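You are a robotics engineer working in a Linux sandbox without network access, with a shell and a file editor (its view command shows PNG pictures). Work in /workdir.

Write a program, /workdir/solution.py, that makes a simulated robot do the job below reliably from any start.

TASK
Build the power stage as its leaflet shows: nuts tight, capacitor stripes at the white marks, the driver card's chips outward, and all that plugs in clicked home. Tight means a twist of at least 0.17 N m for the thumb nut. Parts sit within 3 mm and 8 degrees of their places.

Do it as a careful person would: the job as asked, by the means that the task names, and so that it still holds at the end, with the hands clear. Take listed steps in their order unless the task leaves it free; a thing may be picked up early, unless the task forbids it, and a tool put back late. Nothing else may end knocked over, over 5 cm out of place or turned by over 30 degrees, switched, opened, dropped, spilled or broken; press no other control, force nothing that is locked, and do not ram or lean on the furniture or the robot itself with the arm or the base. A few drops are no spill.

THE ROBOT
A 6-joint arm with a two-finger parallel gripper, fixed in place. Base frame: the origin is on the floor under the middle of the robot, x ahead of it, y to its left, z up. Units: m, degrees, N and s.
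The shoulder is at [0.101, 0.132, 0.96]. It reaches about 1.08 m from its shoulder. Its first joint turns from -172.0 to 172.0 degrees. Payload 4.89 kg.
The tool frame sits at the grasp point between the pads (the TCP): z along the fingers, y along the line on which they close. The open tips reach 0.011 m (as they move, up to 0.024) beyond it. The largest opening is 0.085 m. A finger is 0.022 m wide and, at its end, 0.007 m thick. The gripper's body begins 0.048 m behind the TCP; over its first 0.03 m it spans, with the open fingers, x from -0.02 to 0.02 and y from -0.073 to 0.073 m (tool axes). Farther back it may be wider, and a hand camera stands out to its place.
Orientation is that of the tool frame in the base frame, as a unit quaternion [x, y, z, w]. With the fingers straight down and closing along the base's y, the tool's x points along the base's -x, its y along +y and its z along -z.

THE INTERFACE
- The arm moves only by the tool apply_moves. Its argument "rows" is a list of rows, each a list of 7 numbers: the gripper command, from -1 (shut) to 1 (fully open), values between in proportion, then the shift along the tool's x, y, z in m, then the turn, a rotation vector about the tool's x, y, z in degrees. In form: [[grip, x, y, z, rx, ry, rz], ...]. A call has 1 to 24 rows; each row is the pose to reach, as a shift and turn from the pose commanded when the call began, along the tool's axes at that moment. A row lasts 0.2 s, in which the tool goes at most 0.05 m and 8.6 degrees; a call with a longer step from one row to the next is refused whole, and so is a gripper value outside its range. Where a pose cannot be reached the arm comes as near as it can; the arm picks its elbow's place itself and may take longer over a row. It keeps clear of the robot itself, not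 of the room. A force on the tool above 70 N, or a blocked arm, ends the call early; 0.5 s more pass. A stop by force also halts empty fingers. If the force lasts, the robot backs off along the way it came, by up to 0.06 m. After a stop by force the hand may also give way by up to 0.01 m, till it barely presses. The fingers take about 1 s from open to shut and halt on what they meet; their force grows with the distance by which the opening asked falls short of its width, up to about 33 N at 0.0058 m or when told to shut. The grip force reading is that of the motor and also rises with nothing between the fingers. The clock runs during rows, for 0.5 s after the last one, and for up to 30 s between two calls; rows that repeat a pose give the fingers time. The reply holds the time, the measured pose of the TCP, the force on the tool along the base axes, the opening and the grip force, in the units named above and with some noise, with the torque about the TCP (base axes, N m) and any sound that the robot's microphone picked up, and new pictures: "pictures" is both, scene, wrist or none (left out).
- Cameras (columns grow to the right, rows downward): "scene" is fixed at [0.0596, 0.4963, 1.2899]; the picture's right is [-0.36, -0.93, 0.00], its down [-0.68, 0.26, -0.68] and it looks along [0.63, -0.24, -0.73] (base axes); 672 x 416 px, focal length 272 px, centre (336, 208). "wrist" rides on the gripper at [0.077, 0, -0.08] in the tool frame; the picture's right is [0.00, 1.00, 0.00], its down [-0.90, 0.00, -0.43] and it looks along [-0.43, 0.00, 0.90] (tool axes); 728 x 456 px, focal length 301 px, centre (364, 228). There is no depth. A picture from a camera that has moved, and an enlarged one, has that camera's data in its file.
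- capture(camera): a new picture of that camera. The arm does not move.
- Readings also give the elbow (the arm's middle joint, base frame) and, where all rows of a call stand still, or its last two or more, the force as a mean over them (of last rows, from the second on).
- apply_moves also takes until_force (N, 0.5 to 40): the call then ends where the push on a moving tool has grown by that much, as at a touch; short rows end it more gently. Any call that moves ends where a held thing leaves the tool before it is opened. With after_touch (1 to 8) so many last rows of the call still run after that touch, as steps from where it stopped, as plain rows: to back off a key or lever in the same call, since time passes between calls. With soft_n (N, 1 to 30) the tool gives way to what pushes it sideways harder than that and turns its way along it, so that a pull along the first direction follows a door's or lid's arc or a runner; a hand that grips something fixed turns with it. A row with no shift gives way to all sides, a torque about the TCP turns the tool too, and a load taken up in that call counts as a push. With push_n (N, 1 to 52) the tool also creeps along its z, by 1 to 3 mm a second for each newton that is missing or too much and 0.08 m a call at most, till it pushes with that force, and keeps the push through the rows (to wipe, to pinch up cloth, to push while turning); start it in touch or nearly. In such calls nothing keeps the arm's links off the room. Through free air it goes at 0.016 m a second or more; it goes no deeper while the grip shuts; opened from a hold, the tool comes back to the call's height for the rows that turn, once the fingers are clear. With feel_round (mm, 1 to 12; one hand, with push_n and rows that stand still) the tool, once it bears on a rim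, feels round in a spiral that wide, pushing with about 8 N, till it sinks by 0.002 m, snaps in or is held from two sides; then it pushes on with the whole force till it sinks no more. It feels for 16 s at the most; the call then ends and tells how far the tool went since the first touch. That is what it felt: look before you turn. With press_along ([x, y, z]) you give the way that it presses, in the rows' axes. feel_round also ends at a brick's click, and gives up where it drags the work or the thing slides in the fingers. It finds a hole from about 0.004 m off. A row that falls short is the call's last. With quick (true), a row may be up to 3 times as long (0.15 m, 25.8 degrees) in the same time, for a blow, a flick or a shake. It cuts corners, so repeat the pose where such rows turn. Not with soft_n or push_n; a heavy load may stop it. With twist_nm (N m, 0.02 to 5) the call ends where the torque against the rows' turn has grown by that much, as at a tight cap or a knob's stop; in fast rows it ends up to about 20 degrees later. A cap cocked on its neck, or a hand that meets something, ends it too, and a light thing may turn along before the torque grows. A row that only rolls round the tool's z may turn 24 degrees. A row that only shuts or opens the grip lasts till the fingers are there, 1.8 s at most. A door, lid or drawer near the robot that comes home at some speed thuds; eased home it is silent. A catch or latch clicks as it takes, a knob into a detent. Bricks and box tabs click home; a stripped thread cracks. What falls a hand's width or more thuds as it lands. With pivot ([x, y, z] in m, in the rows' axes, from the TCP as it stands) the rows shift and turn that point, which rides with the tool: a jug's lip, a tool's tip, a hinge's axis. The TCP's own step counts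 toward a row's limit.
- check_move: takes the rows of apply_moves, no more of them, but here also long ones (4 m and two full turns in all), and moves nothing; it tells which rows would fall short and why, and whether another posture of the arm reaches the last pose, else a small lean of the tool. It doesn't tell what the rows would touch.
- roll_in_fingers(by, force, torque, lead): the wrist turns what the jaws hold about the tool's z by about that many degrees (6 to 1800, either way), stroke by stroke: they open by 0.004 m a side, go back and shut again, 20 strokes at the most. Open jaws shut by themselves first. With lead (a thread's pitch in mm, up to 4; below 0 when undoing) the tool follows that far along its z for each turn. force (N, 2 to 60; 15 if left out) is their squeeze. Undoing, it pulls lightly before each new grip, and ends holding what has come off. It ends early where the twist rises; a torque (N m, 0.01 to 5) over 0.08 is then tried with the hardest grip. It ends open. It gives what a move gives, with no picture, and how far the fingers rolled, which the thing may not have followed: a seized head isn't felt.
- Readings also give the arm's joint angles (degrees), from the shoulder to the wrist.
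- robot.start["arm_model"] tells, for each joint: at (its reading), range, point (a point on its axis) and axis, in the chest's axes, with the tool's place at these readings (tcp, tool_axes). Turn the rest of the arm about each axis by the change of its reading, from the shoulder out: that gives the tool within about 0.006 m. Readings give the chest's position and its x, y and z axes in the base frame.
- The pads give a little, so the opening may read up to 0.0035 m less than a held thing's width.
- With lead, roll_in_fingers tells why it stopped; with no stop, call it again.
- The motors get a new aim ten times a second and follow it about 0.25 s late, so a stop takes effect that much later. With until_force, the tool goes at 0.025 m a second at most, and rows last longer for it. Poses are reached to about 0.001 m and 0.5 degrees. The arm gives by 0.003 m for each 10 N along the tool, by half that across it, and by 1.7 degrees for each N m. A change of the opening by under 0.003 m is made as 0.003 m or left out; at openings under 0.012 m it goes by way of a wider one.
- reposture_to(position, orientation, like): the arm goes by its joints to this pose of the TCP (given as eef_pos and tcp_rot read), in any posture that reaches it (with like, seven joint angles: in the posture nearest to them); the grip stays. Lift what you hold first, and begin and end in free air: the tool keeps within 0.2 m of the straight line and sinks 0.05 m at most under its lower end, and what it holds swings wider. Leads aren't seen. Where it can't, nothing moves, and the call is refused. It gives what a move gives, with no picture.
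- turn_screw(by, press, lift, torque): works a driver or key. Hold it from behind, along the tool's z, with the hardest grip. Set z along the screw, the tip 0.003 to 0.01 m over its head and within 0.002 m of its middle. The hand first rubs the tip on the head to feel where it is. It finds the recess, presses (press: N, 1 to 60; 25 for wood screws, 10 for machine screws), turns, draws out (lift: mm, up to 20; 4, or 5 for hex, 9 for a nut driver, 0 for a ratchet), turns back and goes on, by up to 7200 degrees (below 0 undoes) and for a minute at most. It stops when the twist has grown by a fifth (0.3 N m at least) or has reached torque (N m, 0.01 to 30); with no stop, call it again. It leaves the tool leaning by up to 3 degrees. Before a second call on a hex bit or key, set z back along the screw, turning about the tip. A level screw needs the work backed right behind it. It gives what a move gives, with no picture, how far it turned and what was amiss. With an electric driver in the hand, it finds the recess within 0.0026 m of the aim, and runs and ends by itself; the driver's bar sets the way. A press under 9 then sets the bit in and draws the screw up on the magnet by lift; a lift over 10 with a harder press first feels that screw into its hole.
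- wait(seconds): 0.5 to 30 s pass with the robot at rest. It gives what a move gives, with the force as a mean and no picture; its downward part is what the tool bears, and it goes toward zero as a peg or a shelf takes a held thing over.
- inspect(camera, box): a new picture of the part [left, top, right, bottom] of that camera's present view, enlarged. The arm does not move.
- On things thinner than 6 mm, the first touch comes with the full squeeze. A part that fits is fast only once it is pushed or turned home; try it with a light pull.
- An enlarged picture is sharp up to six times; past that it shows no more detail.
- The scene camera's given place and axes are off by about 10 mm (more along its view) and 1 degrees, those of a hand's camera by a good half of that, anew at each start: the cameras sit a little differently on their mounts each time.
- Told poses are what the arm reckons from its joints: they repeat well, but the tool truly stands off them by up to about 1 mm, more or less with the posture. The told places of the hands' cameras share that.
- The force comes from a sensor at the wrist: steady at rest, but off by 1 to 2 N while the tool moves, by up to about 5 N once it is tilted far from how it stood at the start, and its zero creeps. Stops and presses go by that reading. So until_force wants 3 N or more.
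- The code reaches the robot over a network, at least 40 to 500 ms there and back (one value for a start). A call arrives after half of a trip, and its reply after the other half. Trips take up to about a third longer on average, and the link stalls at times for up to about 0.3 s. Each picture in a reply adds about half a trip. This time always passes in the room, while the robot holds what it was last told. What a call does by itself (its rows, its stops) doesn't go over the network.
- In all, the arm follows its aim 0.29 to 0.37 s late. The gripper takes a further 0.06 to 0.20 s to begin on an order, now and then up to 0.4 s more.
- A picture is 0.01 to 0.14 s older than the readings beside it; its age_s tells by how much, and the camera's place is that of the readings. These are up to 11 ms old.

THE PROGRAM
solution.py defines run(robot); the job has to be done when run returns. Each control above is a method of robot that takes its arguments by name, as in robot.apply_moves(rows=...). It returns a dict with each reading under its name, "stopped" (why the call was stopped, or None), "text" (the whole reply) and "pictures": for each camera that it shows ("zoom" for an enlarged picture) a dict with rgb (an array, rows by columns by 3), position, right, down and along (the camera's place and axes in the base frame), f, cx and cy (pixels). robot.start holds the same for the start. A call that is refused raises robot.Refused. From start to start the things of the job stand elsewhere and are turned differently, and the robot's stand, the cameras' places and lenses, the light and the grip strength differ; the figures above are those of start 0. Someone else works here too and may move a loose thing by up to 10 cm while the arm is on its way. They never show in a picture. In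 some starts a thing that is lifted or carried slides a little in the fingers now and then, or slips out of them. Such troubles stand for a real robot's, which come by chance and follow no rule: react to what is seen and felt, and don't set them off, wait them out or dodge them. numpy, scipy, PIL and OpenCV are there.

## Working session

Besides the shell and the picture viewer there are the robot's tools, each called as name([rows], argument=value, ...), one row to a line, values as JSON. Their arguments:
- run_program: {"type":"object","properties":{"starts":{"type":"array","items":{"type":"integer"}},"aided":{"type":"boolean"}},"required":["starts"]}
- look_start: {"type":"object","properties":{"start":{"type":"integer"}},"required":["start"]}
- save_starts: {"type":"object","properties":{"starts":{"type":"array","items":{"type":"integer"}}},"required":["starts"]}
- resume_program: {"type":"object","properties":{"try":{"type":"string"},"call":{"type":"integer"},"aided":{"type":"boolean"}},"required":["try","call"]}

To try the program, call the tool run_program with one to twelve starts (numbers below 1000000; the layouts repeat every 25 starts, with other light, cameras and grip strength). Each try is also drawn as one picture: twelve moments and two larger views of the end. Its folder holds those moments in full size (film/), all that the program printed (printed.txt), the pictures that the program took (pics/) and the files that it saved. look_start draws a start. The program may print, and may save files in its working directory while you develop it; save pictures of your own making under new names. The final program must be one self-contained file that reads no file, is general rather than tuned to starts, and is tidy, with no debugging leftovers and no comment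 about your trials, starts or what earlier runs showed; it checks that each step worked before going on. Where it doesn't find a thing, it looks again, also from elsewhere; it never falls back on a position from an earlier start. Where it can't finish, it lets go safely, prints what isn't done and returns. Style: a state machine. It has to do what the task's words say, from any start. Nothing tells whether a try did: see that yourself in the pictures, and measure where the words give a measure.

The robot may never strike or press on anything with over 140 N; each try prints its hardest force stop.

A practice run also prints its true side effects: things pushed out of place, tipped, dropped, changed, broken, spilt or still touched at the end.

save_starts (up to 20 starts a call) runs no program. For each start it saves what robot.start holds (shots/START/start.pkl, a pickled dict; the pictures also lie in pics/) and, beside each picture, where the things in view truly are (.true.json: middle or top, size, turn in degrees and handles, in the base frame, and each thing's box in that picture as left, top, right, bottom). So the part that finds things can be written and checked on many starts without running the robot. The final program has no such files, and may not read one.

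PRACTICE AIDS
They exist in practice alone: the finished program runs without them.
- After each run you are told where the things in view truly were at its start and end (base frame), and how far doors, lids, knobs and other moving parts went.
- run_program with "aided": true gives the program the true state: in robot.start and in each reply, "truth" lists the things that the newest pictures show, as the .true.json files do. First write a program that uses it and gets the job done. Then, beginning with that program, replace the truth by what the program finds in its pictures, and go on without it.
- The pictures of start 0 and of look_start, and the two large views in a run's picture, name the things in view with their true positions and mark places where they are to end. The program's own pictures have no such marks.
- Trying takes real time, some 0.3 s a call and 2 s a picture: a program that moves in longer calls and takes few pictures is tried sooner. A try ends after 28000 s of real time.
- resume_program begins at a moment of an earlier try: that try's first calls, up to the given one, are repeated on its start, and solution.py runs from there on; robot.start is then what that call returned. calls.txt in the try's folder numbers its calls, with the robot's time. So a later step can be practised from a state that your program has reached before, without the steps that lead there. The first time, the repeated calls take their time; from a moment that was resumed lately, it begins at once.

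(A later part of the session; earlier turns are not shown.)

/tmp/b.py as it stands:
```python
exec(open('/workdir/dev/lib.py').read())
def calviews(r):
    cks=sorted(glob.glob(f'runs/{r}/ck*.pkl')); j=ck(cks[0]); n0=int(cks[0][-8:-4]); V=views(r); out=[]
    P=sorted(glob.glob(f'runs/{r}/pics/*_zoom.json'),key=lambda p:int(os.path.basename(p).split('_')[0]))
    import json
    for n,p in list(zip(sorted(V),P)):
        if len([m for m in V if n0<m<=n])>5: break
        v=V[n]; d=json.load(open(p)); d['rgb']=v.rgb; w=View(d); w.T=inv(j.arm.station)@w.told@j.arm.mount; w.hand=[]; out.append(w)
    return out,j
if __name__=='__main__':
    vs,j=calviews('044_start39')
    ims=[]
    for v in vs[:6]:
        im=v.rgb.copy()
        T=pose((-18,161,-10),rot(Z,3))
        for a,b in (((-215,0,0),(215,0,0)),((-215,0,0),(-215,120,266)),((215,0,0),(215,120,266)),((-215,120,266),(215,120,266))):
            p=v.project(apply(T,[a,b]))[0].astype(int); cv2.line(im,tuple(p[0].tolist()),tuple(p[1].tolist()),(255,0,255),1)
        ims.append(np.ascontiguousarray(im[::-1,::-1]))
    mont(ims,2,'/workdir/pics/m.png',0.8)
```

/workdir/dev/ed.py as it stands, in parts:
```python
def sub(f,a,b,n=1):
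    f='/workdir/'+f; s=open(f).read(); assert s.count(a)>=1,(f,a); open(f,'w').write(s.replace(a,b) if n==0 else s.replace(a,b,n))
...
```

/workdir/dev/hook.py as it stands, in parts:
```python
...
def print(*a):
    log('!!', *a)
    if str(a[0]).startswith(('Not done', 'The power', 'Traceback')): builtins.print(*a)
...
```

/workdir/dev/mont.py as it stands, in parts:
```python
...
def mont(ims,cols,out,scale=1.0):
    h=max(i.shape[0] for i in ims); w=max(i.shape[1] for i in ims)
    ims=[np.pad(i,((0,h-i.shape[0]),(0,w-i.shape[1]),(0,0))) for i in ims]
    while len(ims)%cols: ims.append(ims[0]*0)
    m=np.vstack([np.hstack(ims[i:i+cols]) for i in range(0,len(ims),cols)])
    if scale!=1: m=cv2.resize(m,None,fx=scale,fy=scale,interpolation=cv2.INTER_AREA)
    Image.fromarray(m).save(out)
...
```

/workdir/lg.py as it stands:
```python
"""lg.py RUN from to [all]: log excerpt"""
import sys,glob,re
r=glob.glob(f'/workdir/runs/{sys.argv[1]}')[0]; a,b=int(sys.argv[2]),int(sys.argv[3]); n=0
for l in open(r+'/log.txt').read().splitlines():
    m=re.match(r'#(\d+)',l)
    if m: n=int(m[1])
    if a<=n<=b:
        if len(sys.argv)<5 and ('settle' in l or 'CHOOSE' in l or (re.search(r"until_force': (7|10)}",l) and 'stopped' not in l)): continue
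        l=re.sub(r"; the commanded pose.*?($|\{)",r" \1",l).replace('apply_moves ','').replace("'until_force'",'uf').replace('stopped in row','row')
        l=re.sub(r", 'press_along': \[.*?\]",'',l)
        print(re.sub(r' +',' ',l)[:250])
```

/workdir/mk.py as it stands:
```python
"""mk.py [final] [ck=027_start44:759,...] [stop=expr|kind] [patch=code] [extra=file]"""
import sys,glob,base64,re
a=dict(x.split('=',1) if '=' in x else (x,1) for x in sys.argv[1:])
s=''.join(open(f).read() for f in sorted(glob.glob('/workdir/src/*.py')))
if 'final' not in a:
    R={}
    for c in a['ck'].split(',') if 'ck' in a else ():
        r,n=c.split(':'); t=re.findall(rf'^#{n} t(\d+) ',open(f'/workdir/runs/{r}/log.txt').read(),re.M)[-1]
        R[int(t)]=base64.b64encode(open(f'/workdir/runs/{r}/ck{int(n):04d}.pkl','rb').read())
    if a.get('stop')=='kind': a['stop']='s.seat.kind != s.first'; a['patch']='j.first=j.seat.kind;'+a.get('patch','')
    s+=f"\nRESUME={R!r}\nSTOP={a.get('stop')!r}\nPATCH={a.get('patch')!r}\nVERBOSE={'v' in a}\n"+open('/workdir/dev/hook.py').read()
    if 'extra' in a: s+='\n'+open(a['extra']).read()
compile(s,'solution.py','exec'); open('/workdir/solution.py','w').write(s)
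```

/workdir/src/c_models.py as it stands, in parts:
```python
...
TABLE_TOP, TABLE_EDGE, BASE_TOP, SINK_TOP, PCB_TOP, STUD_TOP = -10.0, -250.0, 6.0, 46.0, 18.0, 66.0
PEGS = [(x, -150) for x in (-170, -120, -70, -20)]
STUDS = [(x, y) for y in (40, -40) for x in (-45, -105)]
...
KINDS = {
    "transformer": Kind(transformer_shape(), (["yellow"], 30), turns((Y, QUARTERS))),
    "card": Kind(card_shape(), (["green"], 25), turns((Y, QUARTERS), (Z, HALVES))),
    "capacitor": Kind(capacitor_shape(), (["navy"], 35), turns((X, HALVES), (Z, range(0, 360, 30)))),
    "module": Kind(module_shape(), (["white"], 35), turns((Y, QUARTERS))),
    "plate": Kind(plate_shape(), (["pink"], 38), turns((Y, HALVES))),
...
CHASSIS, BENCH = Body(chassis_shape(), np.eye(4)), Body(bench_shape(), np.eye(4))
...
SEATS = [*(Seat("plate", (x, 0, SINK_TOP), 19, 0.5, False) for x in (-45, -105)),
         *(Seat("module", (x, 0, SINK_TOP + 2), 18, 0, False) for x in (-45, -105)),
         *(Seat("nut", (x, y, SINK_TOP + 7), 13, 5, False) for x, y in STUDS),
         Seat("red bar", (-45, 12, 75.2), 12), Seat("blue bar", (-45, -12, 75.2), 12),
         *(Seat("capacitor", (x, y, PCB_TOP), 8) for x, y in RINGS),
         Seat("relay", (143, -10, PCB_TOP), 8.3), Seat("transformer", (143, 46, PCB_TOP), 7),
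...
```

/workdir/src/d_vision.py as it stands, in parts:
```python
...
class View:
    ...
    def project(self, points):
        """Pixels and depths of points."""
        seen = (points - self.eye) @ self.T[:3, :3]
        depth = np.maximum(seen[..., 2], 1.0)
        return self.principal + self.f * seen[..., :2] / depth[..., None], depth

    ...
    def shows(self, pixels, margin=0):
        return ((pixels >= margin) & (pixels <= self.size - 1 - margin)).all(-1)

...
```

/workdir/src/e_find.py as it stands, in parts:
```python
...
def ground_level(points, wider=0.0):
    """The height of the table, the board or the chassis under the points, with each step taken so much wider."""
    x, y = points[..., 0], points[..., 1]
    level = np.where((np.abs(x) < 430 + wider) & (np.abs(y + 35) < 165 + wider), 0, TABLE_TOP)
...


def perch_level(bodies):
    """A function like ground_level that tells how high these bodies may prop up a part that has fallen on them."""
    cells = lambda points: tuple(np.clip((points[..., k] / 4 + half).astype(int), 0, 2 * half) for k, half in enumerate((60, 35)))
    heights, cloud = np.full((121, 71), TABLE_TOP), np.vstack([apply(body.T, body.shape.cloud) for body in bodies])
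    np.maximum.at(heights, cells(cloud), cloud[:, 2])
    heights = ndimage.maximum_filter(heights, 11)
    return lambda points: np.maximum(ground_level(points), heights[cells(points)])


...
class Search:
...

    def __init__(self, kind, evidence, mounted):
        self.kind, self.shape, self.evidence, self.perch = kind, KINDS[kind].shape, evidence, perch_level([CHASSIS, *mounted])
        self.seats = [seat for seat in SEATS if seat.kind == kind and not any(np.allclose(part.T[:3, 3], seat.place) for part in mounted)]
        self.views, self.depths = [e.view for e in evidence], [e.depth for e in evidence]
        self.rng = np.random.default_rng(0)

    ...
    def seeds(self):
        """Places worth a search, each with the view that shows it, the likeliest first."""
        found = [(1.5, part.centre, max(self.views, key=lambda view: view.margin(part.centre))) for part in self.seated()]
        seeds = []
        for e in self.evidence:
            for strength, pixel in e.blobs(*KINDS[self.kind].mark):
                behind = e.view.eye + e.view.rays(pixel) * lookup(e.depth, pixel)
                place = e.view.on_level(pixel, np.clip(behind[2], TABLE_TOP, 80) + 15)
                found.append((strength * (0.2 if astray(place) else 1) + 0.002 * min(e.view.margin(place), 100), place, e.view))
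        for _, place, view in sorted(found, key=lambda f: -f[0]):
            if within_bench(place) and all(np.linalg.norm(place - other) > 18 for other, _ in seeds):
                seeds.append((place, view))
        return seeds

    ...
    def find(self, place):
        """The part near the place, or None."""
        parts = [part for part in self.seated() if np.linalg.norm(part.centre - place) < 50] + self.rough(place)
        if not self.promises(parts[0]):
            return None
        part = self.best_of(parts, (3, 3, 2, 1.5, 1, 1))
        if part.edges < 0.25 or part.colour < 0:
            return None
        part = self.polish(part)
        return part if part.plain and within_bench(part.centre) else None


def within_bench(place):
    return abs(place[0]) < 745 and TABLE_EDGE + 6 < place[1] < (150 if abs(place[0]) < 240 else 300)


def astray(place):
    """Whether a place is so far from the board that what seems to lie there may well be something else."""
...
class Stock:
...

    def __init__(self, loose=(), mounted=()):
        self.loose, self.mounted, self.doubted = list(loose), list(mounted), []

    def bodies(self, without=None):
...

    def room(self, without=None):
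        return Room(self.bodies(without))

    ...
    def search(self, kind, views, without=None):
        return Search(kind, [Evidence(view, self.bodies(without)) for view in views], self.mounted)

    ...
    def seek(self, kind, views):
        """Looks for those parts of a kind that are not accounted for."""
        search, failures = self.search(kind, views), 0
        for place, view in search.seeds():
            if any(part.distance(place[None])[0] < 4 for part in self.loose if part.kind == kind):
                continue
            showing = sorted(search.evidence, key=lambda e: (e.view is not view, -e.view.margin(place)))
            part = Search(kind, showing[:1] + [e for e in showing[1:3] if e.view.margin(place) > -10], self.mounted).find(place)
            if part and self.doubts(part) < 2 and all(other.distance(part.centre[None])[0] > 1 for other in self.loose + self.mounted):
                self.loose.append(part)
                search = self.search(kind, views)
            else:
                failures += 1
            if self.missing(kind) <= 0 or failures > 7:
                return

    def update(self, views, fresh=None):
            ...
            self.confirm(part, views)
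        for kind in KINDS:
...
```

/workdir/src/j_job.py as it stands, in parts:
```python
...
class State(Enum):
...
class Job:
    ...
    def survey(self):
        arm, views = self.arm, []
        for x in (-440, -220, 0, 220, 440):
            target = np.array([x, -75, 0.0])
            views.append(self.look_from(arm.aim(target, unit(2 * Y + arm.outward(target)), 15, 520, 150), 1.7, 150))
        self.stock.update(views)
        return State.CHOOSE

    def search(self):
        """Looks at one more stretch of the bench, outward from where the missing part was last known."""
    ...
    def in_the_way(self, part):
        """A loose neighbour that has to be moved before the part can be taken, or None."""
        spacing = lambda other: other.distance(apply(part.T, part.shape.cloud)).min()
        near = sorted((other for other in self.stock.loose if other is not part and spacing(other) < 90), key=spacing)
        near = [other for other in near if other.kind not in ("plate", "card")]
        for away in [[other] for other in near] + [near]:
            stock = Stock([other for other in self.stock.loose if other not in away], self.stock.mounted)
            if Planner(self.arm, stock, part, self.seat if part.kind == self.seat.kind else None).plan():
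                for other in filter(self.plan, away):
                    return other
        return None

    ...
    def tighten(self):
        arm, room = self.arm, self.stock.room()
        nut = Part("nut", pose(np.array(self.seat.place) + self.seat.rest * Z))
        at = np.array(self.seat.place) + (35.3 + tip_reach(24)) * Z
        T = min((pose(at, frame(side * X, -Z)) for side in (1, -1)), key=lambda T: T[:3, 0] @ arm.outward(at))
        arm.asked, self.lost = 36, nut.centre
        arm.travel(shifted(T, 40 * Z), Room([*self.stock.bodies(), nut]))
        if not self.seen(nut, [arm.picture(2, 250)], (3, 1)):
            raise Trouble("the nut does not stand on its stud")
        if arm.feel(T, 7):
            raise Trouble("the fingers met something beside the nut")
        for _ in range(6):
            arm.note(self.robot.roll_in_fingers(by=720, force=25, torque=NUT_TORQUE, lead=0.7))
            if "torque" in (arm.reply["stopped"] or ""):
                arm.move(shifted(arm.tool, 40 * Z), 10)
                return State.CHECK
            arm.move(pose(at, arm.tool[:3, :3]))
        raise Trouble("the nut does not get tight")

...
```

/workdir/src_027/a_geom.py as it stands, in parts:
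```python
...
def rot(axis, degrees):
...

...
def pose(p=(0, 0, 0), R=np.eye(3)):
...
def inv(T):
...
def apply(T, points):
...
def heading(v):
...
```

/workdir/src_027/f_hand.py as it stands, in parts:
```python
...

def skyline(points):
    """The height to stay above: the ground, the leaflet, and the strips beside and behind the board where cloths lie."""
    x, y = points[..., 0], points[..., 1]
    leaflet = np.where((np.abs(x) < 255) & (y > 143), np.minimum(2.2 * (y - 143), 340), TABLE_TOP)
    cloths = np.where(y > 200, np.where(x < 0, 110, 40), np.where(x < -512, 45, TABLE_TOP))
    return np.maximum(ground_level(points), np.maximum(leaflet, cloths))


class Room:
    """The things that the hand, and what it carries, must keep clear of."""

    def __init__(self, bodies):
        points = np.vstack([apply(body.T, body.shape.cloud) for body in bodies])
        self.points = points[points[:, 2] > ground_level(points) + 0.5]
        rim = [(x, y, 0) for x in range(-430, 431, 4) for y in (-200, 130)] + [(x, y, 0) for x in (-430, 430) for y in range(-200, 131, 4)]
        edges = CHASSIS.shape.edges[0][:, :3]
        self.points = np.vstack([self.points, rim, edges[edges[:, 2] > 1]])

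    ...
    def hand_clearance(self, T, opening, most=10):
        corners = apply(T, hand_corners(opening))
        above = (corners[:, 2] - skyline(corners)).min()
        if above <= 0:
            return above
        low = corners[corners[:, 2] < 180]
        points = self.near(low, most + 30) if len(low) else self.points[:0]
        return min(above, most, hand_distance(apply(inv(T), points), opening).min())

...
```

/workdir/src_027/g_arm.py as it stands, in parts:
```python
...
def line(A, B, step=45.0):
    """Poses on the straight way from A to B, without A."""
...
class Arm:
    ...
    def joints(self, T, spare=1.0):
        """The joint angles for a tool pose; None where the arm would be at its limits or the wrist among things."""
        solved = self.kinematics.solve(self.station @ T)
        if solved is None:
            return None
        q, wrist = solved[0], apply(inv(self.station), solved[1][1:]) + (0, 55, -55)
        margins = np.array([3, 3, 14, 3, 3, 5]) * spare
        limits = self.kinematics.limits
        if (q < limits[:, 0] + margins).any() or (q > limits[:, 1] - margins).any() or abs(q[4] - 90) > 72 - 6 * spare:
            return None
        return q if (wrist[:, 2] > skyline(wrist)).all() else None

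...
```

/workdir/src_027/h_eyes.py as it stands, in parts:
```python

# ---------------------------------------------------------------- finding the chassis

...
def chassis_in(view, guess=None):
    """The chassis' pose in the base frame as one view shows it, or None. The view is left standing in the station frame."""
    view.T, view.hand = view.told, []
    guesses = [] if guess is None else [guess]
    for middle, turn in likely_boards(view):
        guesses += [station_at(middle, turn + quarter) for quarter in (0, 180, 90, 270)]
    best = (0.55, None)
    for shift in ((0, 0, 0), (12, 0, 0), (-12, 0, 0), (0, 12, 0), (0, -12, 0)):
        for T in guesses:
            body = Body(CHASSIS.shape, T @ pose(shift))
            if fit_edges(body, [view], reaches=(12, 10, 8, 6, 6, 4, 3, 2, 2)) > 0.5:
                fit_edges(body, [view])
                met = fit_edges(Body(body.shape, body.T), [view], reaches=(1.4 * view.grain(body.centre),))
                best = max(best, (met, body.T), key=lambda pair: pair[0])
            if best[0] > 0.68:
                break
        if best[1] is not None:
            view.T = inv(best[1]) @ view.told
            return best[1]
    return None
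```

```bash
cd /workdir && python3 - <<'E'
exec(open('/workdir/dev/ed.py').read())
sub(F,'''def skyline(points):
    """The height to stay above: the ground, the leaflet, and the strips beside and behind the board where cloths lie."""
    x, y = points[..., 0], points[..., 1]
    leaflet = np.where((np.abs(x) < 255) & (y > 143), np.minimum(2.2 * (y - 143), 340), TABLE_TOP)
    cloths = np.where(y > 200, np.where(x < 0, 110, 40), np.where(x < -512, 45, TABLE_TOP))
    return np.maximum(ground_level(points), np.maximum(leaflet, cloths))


''','')
sub(F,'''    def __init__(self, bodies):
        points''','''    def __init__(self, bodies, skyline):
        self.skyline = skyline
        points''')
sub(F,'- skyline(corners)','- self.skyline(corners)',0)
sub(E,'''def perch_level(''','''class Skyline:
    """The height to stay above: the ground, the leaflet, and the strips beside and behind the board where cloths lie.

    Without the pose of its foot, the leaflet is taken to be as near and as wide as it can be.
    """

    def __init__(self, foot=None):
        self.back, self.half = (pose(-145 * Y), 300) if foot is None else (inv(foot), LEAFLET_HALF + 10)

    def __call__(self, points):
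        x, y, local = points[..., 0], points[..., 1], apply(self.back, points)
        leaflet = (np.abs(local[..., 0]) < self.half) * np.minimum(LEAFLET_SLOPE * (local[..., 1] + 6), 340) + TABLE_TOP
        cloths = np.where(y > 200, np.where(x < 0, 110, 40), np.where(x < -512, 45, TABLE_TOP))
        return np.maximum(ground_level(points), np.maximum(leaflet, cloths))

    def bears(self, place):
        """Whether a part could lie at the place, on the table and in the open."""
        return abs(place[0]) < 745 and TABLE_EDGE + 6 < place[1] < 300 and self(place) <= max(place[2], ground_level(place))


def perch_level(''')
sub(E,'''def within_bench(place):
    return abs(place[0]) < 680 and TABLE_EDGE + 6 < place[1] < (150 if abs(place[0]) < 240 else 300)


'''.replace('680','745'),'')
sub(E,'if within_bench(place) and','if self.skyline.bears(place) and')
sub(E,'and within_bench(part.centre) else','and self.skyline.bears(part.centre) else')
sub(E,'''    def __init__(self, kind, evidence, mounted):
        self.kind, self.shape, self.evidence, self.perch = kind, KINDS[kind].shape, evidence, perch_level([CHASSIS, *mounted])
        self.seats = [seat for seat in SEATS if seat.kind == kind and not any(np.allclose(part.T[:3, 3], seat.place) for part in mounted)]
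''','''    def __init__(self, kind, evidence, stock):
        self.kind, self.shape, self.evidence = kind, KINDS[kind].shape, evidence
        self.perch, self.skyline = perch_level([CHASSIS, *stock.mounted]), stock.skyline
        self.seats = [seat for seat in SEATS if seat.kind == kind and not any(np.allclose(part.T[:3, 3], seat.place) for part in stock.mounted)]
''')
sub(E,'for view in views], self.mounted)','for view in views], self)')
sub(E,'> -10], self.mounted).find','> -10], self).find')
sub(E,'''    def __init__(self, loose=(), mounted=()):
        self.loose, self.mounted, self.doubted = list(loose), list(mounted), []
''','''    def __init__(self, loose=(), mounted=(), skyline=Skyline()):
        self.loose, self.mounted, self.doubted, self.skyline = list(loose), list(mounted), [], skyline
''')
sub(E,'return Room(self.bodies(without))','return Room(self.bodies(without), self.skyline)')
sub(G,'> skyline(wrist))','> Skyline()(wrist))')
sub(J,'if other not in away], self.stock.mounted)','if other not in away], self.stock.mounted, self.stock.skyline)')
sub(J,'Room([*self.stock.bodies(), nut])','Room([*self.stock.bodies(), nut], self.stock.skyline)')
sub(C,'PEGS = [','LEAFLET_HALF, LEAFLET_SLOPE = 212.0, 2.2\nPEGS = [')
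sub(J,'''        self.stock.update(views)
        return State.CHOOSE

    def search''','''        self.stock.skyline = Skyline(leaflet_in(self.views + views))
        self.stock.update(views)
        return State.CHOOSE

    def search''')
s=open('/workdir/'+H).read().replace('finding the chassis','finding the chassis and the leaflet')
s+='''

def leaflet_in(views):
    """The pose of the middle of the leaflet's foot, by its outline against the blue table, or None."""
    def outline(wider):
        foot = [(x, -wider, 0) for x in np.linspace(-LEAFLET_HALF, LEAFLET_HALF, 24)]
        return np.array(foot + [(side * (LEAFLET_HALF + wider), y, LEAFLET_SLOPE * y) for side in (-1, 1) for y in (3, 8, 13, 18)])

    places = np.array([(x, y, TABLE_TOP) for x in range(-120, 121, 5) for y in range(144, 261, 3)])
    blues = [np.clip((view.rgb[..., 2] / (view.rgb[..., 0] + 5.0) - 1.05) * 4, 0, 1) for view in views]
    best = (0.5, None)
    for turn in range(-18, 19):
        points = places[:, None, None] + np.array([outline(5), outline(-3)]) @ rot(Z, turn).T
        steps, counts = np.zeros(points[:, 0, :, 0].shape), 1e-9
        for view, blue in zip(views, blues):
            pixels = view.project(points)[0]
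            shown, (columns, rows) = view.shows(pixels).all(1), np.moveaxis(np.clip(pixels, 0, view.size - 1).astype(int), -1, 0)
            steps, counts = steps - shown * np.diff(blue[rows, columns], axis=1)[:, 0], counts + shown
        scores = (steps / counts).mean(1)
        best = max(best, (scores.max(), pose(places[scores.argmax()], rot(Z, turn))), key=lambda pair: pair[0])
    return best[1]
'''
open('/workdir/'+H,'w').write(s)
E
grep -n "self.views" src/j_job.py; sed -n '/^def calibrate/,$p' src/d_vision.py
cat > /tmp/c.py <<'E'
exec(open('/tmp/b.py').read().split("if __name__")[0])
src=open('/workdir/src/h_eyes.py').read().replace('return best[1]\n','return best\n').replace('best = (0.5, None)','best = (0, None)'); exec(src)
ims=[]
for r in sorted(glob.glob('runs/044*')+glob.glob('runs/037*')):
    r=r.split('/')[1]; vs,j=calviews(r); t=time.time(); sc,T=leaflet_in(vs); print(r,round(sc,2),T[:2,3],round(heading(T[:3,0])),round(time.time()-t,1))
    v=vs[2]; im=v.rgb.copy()
    for a,b in (((-212,0,0),(212,0,0)),((-212,0,0),(-212,120,266)),((212,0,0),(212,120,266))):
        p=v.project(apply(T,[a,b]))[0].astype(int); cv2.line(im,tuple(p[0].tolist()),tuple(p[1].tolist()),(255,0,255),1)
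    ims.append(np.ascontiguousarray(im[::-1,::-1][:190]))
mont(ims,3,'/workdir/pics/m.png',0.6)
E
python3 /tmp/c.py
```

```text
40:        self.views, self.searched, self.tried = [], [], []
104:                    arm.station, self.views = pose(found[:3, 3], rot(Z, heading(found[:3, 0]))), [view]
114:                self.views.append(view)
115:                arm.station, arm.mount, misfit = calibrate(self.views, arm.station, arm.mount)
116:            if len(self.views) >= 5 and misfit < 0.7:
125:        self.stock.skyline = Skyline(leaflet_in(self.views + views))
def calibrate(views, station, mount):
    """The station's pose and the correction of the camera's mount, from views that each stand fitted to the chassis."""
    marks = np.array([(x, y, 30) for x in (-150, 180) for y in (-70, 70)])

    def unpack(x):
        return station @ twist(np.r_[x[:3], 0, 0, x[3]]), mount @ twist(x[4:])

    def misfit(x):
        place, correction = unpack(x)
        errors = [(apply(inv(view.told @ correction) @ place, marks) - apply(inv(view.T), marks)) * (1, 1, 0.4) for view in views]
        return np.r_[np.ravel(errors), 0.02 * x[4:], place[2, 3] - BOARD_HEIGHT]

    result = optimize.least_squares(misfit, np.zeros(10), loss="soft_l1", f_scale=0.4)
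    return *unpack(result.x), float(np.sqrt(np.mean(result.fun ** 2)))
037_start25 0.88 [ 10. 183.] -4 5.2
037_start27 0.91 [ 30. 189.] 0 5.1
037_start29 0.92 [-10. 180.] 7 5.2
037_start30 0.92 [-15. 195.] -10 5.1
037_start31 0.93 [ 20. 174.] 1 4.8
037_start33 0.83 [-35. 213.] -7 4.3
037_start35 0.91 [ 10. 204.] -7 4.3
037_start36 0.96 [ 15. 201.] -13 4.3
044_start38 0.93 [ 55. 183.] 1 4.2
044_start39 0.89 [-20. 162.] 3 4.4
044_start40 0.93 [ 80. 177.] 0 4.4
044_start41 0.93 [ 20. 216.] 14 4.4
044_start53 0.91 [ 25. 183.] -4 4.7
044_start57 0.86 [-30. 207.] 2 4.1
044_start59 0.94 [ 60. 204.] 6 4.4
044_start62 0.94 [ 45. 192.] -9 4.4
```

View /workdir/pics/m.png

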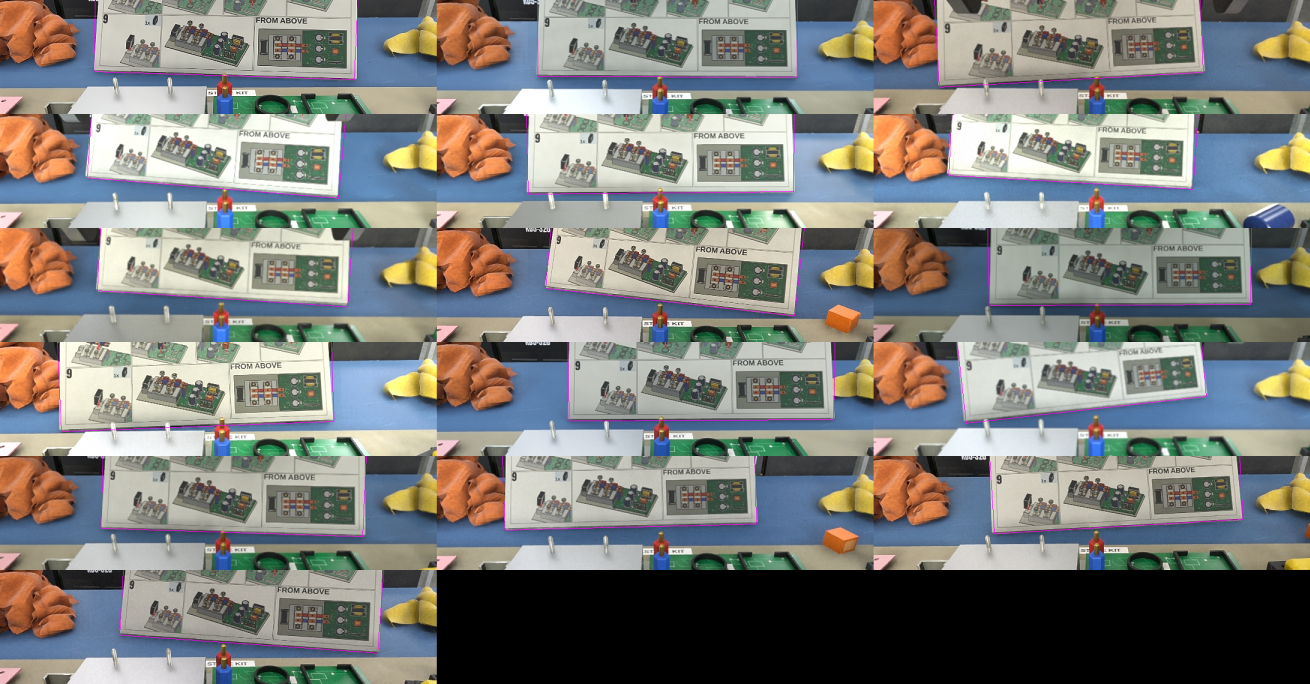

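```bash
cd /workdir && python3 mk.py ck=044_start39:270,044_start41:350 stop=kind "patch=j.stock.skyline=Skyline(pose((-20,162,-10),rot(Z,3)) if r_n==270 else pose((20,216,-10),rot(Z,14)))" && sed -i 's/if r_n==270/if j.robot.n==270/' solution.py && grep -n "^PATCH" solution.py
```

```text
2097:PATCH='j.first=j.seat.kind;j.stock.skyline=Skyline(pose((-20,162,-10),rot(Z,3)) if j.robot.n==270 else pose((20,216,-10),rot(Z,14)))'
```

resume_program(try="044_start39", call=270)

```text
start 39: the program ran to its end; ended at 1230 s after 65 calls; force stops 0; side effects: none; picture: runs/045_start39/film.png
truly, at the start (base frame, m): pink insulator plate middle [0.401, 0.656, 0.759], turned -45.0 degrees; white switching module middle [0.298, 0.546, 0.769], turned -41.0 degrees; pink insulator plate middle [0.348, 0.709, 0.759], turned -45.0 degrees; white switching module middle [0.208, 0.619, 0.769], turned -137.0 degrees; small square fan middle [0.326, 0.781, 0.78], turned 27.0 degrees; thumb nut middle [0.269, 0.46, 0.76], turned -92.0 degrees; thumb nut middle [0.354, 0.4, 0.76], turned -131.0 degrees; thumb nut middle [0.432, 0.403, 0.76], turned 18.0 degrees; thumb nut middle [0.444, 0.329, 0.76], turned 5.0 degrees; red bus bar middle [0.556, 0.267, 0.766], turned -45.0 degrees; blue bus bar middle [0.525, 0.235, 0.766], turned -45.0 degrees; striped capacitor middle [0.638, 0.157, 0.775], turned -95.0 degrees; striped capacitor middle [0.705, 0.11, 0.768], turned 160.0 degrees; striped capacitor middle [0.74, 0.04, 0.768], turned 89.0 degrees; main transformer middle [0.755, 0.26, 0.772], turned 162.0 degrees; orange start relay middle [0.771, 0.089, 0.761], turned 160.0 degrees
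truly, at the end (base frame, m): white switching module middle [0.532, 0.468, 0.817], turned 135.0 degrees; white switching module middle [0.488, 0.511, 0.817], turned 135.0 degrees; small square fan middle [0.326, 0.782, 0.78], turned 27.0 degrees; thumb nut middle [0.517, 0.539, 0.823], turned 60.0 degrees; thumb nut middle [0.503, 0.44, 0.823], turned 17.0 degrees; thumb nut middle [0.56, 0.497, 0.823], turned 83.0 degrees; thumb nut middle [0.473, 0.713, 0.755], turned -16.0 degrees; red bus bar middle [0.556, 0.267, 0.766], turned -45.0 degrees; blue bus bar middle [0.525, 0.235, 0.766], turned -45.0 degrees; striped capacitor middle [0.638, 0.157, 0.775], turned -95.0 degrees; striped capacitor middle [0.705, 0.11, 0.768], turned 160.0 degrees; striped capacitor middle [0.74, 0.04, 0.768], turned 89.0 degrees; main transformer middle [0.756, 0.261, 0.772], turned 162.0 degrees; orange start relay middle [0.771, 0.089, 0.761], turned 160.0 degrees; green driver card middle [0.825, 0.26, 0.776], turned -45.0 degrees; power stage leaflet middle [0.724, 0.635, 0.873], turned -42.0 degrees
Not done: nut, red bar, blue bar, capacitor, capacitor, capacitor, relay, transformer, card, fan.
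```

resume_program(try="044_start41", call=350)

```text
start 41: the program ran to its end; ended at 1599 s after 63 calls; force stops 0; side effects: none; picture: runs/046_start41/film.png
truly, at the start (base frame, m): pink insulator plate middle [0.542, 0.655, 0.759], turned -45.0 degrees; white switching module middle [0.462, 0.549, 0.769], turned -31.0 degrees; pink insulator plate middle [0.489, 0.709, 0.759], turned -45.0 degrees; white switching module middle [0.368, 0.55, 0.769], turned -58.0 degrees; small square fan middle [0.31, 0.597, 0.78], turned 158.0 degrees; thumb nut middle [0.435, 0.462, 0.76], turned -28.0 degrees; thumb nut middle [0.548, 0.442, 0.76], turned 33.0 degrees; thumb nut middle [0.549, 0.38, 0.77], turned -45.0 degrees; thumb nut middle [0.54, 0.325, 0.757], turned -93.0 degrees; red bus bar middle [0.645, 0.297, 0.76], turned -48.0 degrees; blue bus bar middle [0.666, 0.235, 0.766], turned -45.0 degrees; striped capacitor middle [0.786, 0.189, 0.768], turned 72.0 degrees; striped capacitor middle [0.934, 0.153, 0.768], turned -162.0 degrees; striped capacitor middle [0.865, 0.008, 0.767], turned 42.0 degrees; main transformer middle [0.861, 0.217, 0.778], turned -33.0 degrees; orange start relay middle [0.874, 0.069, 0.761], turned -112.0 degrees
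truly, at the end (base frame, m): pink insulator plate middle [0.631, 0.51, 0.797], turned -45.0 degrees; white switching module middle [0.673, 0.468, 0.817], turned 135.0 degrees; pink insulator plate middle [0.674, 0.468, 0.797], turned -45.0 degrees; white switching module middle [0.631, 0.511, 0.817], turned 135.0 degrees; small square fan middle [0.31, 0.597, 0.78], turned 158.0 degrees; thumb nut middle [0.603, 0.482, 0.823], turned 10.0 degrees; thumb nut middle [0.659, 0.539, 0.823], turned 104.0 degrees; thumb nut middle [0.702, 0.496, 0.823], turned -41.0 degrees; thumb nut middle [0.645, 0.44, 0.823], turned -123.0 degrees; red bus bar middle [0.645, 0.297, 0.76], turned -48.0 degrees; blue bus bar middle [0.666, 0.235, 0.766], turned -45.0 degrees; striped capacitor middle [0.786, 0.19, 0.768], turned 72.0 degrees; striped capacitor middle [0.934, 0.153, 0.768], turned -162.0 degrees; striped capacitor middle [0.865, 0.008, 0.767], turned 42.0 degrees; main transformer middle [0.861, 0.217, 0.778], turned -33.0 degrees; orange start relay middle [0.874, 0.069, 0.761], turned -112.0 degrees
```

```bash
cd /workdir && python3 lg.py 045_start39 270 330 | cut -c1-170 | grep -v "offset\|roll_in" | head -40;  awk '/^#350 /,/^#570 /' runs/046_start41/log.txt | grep -o "^#[0-9]* t[0-9]* [A-Z]*\|nut \[[^]]*\] [0-9]*\|^!!.*" | grep -v CHOOSE | tr '\n' ' ' | cut -c1-2500
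```

```text
#270 t1053 LOCATE nut
!! LOCATE: no way to take the nut
#274 t1060 RECOVER nut
 #276 {uf: 15} p[-217.44 106.5 197.19] F[-0.71 0.14 -0.7 ] w85.3 
#276 t1073 LOCATE nut
!! LOCATE: no way to take the nut
#280 t1078 RECOVER nut
 #282 {uf: 15} p[-292.46 97.85 199.09] F[ 0.42 0.14 -0.8 ] w85.3 
#282 t1089 LOCATE nut
!! LOCATE: no way to take the nut
#286 t1094 RECOVER nut
 #288 {uf: 15} p[-217.72 107.49 198.69] F[-0.21 -0.78 -0.7 ] w85.3 
#288 t1105 LOCATE nut
!! LOCATE: no way to take the nut
#292 t1110 RECOVER nut
 #294 {uf: 15} p[-262.33 118.62 222.39] F[ 0.21 -0.07 -1.5 ] w85.3 
#294 t1121 LOCATE nut
!! LOCATE: no way to take the nut
#298 t1126 RECOVER nut
 #300 {uf: 15} p[-181.09 110.86 186.49] F[-0.28 -0.85 0.2 ] w85.3 
#300 t1138 LOCATE nut
!! LOCATE: no way to take the nut
#304 t1143 RECOVER nut
 #306 {uf: 15} p[-282.92 89.71 198.29] F[-0.07 0.21 -0.9 ] w85.3 
#306 t1154 LOCATE nut
!! LOCATE: no way to take the nut
#310 t1159 RECOVER nut
 #312 {uf: 15} p[-213.4 119.01 197.69] F[ 0.21 -0.07 -0.2 ] w85.3 
#312 t1170 LOCATE nut
!! LOCATE: no way to take the nut
#316 t1175 RECOVER nut
 #318 {uf: 15} p[-258.79 117.49 222.39] F[ 0.42 -0.14 -1.4 ] w85.3 
#318 t1186 LOCATE nut
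!! LOCATE: no way to take the nut
#322 t1191 RECOVER nut
 #324 {uf: 15} p[-211.55 131.03 198.89] F[ 0.85 -0. -1.4 ] w85.3 
#324 t1201 LOCATE nut
!! LOCATE: no way to take the nut
#328 t1206 RECOVER nut
 #330 {uf: 15} p[-280.33 53.44 186.69] F[-0.64 0.07 -0.6 ] w85.3 
#350 t1290 LOCATE !! The nut is not where it was. #354 t1298 SEARCH nut [-206.  -19.   45.] 117 #358 t1310 LOCATE !! The nut is not where it was. #362 t1317 LOCATE nut [-73.39 161.49  10.88]  #366 t1326 GRASP #372 t1343 LIFT #373 t1345 SET #379 t1359 LOCATE nut [-244.81  -41.01   10.46]  #383 t1366 GRASP #389 t1379 LIFT #390 t1381 ALIGN #398 t1396 INSERT #401 t1403 TIGHTEN #412 t1599 CHECK #413 t1599 SEARCH 
```

```bash
cd /workdir && ls && wc -l src/*.py && ls runs 2>/dev/null | tail -5; ls -d */ 
```

```text
dev
lg.py
mk.py
ov.py
pics
rep.py
runs
shots
solution.py
src
src_027
start0
   131 src/a_geom.py
   160 src/b_shapes.py
   176 src/c_models.py
   186 src/d_vision.py
   336 src/e_find.py
    76 src/f_hand.py
   173 src/g_arm.py
    72 src/h_eyes.py
   316 src/i_plan.py
   467 src/j_job.py
  2093 total
044_start57
044_start59
044_start62
045_start39
046_start41
dev/
pics/
runs/
shots/
src/
src_027/
start0/
```

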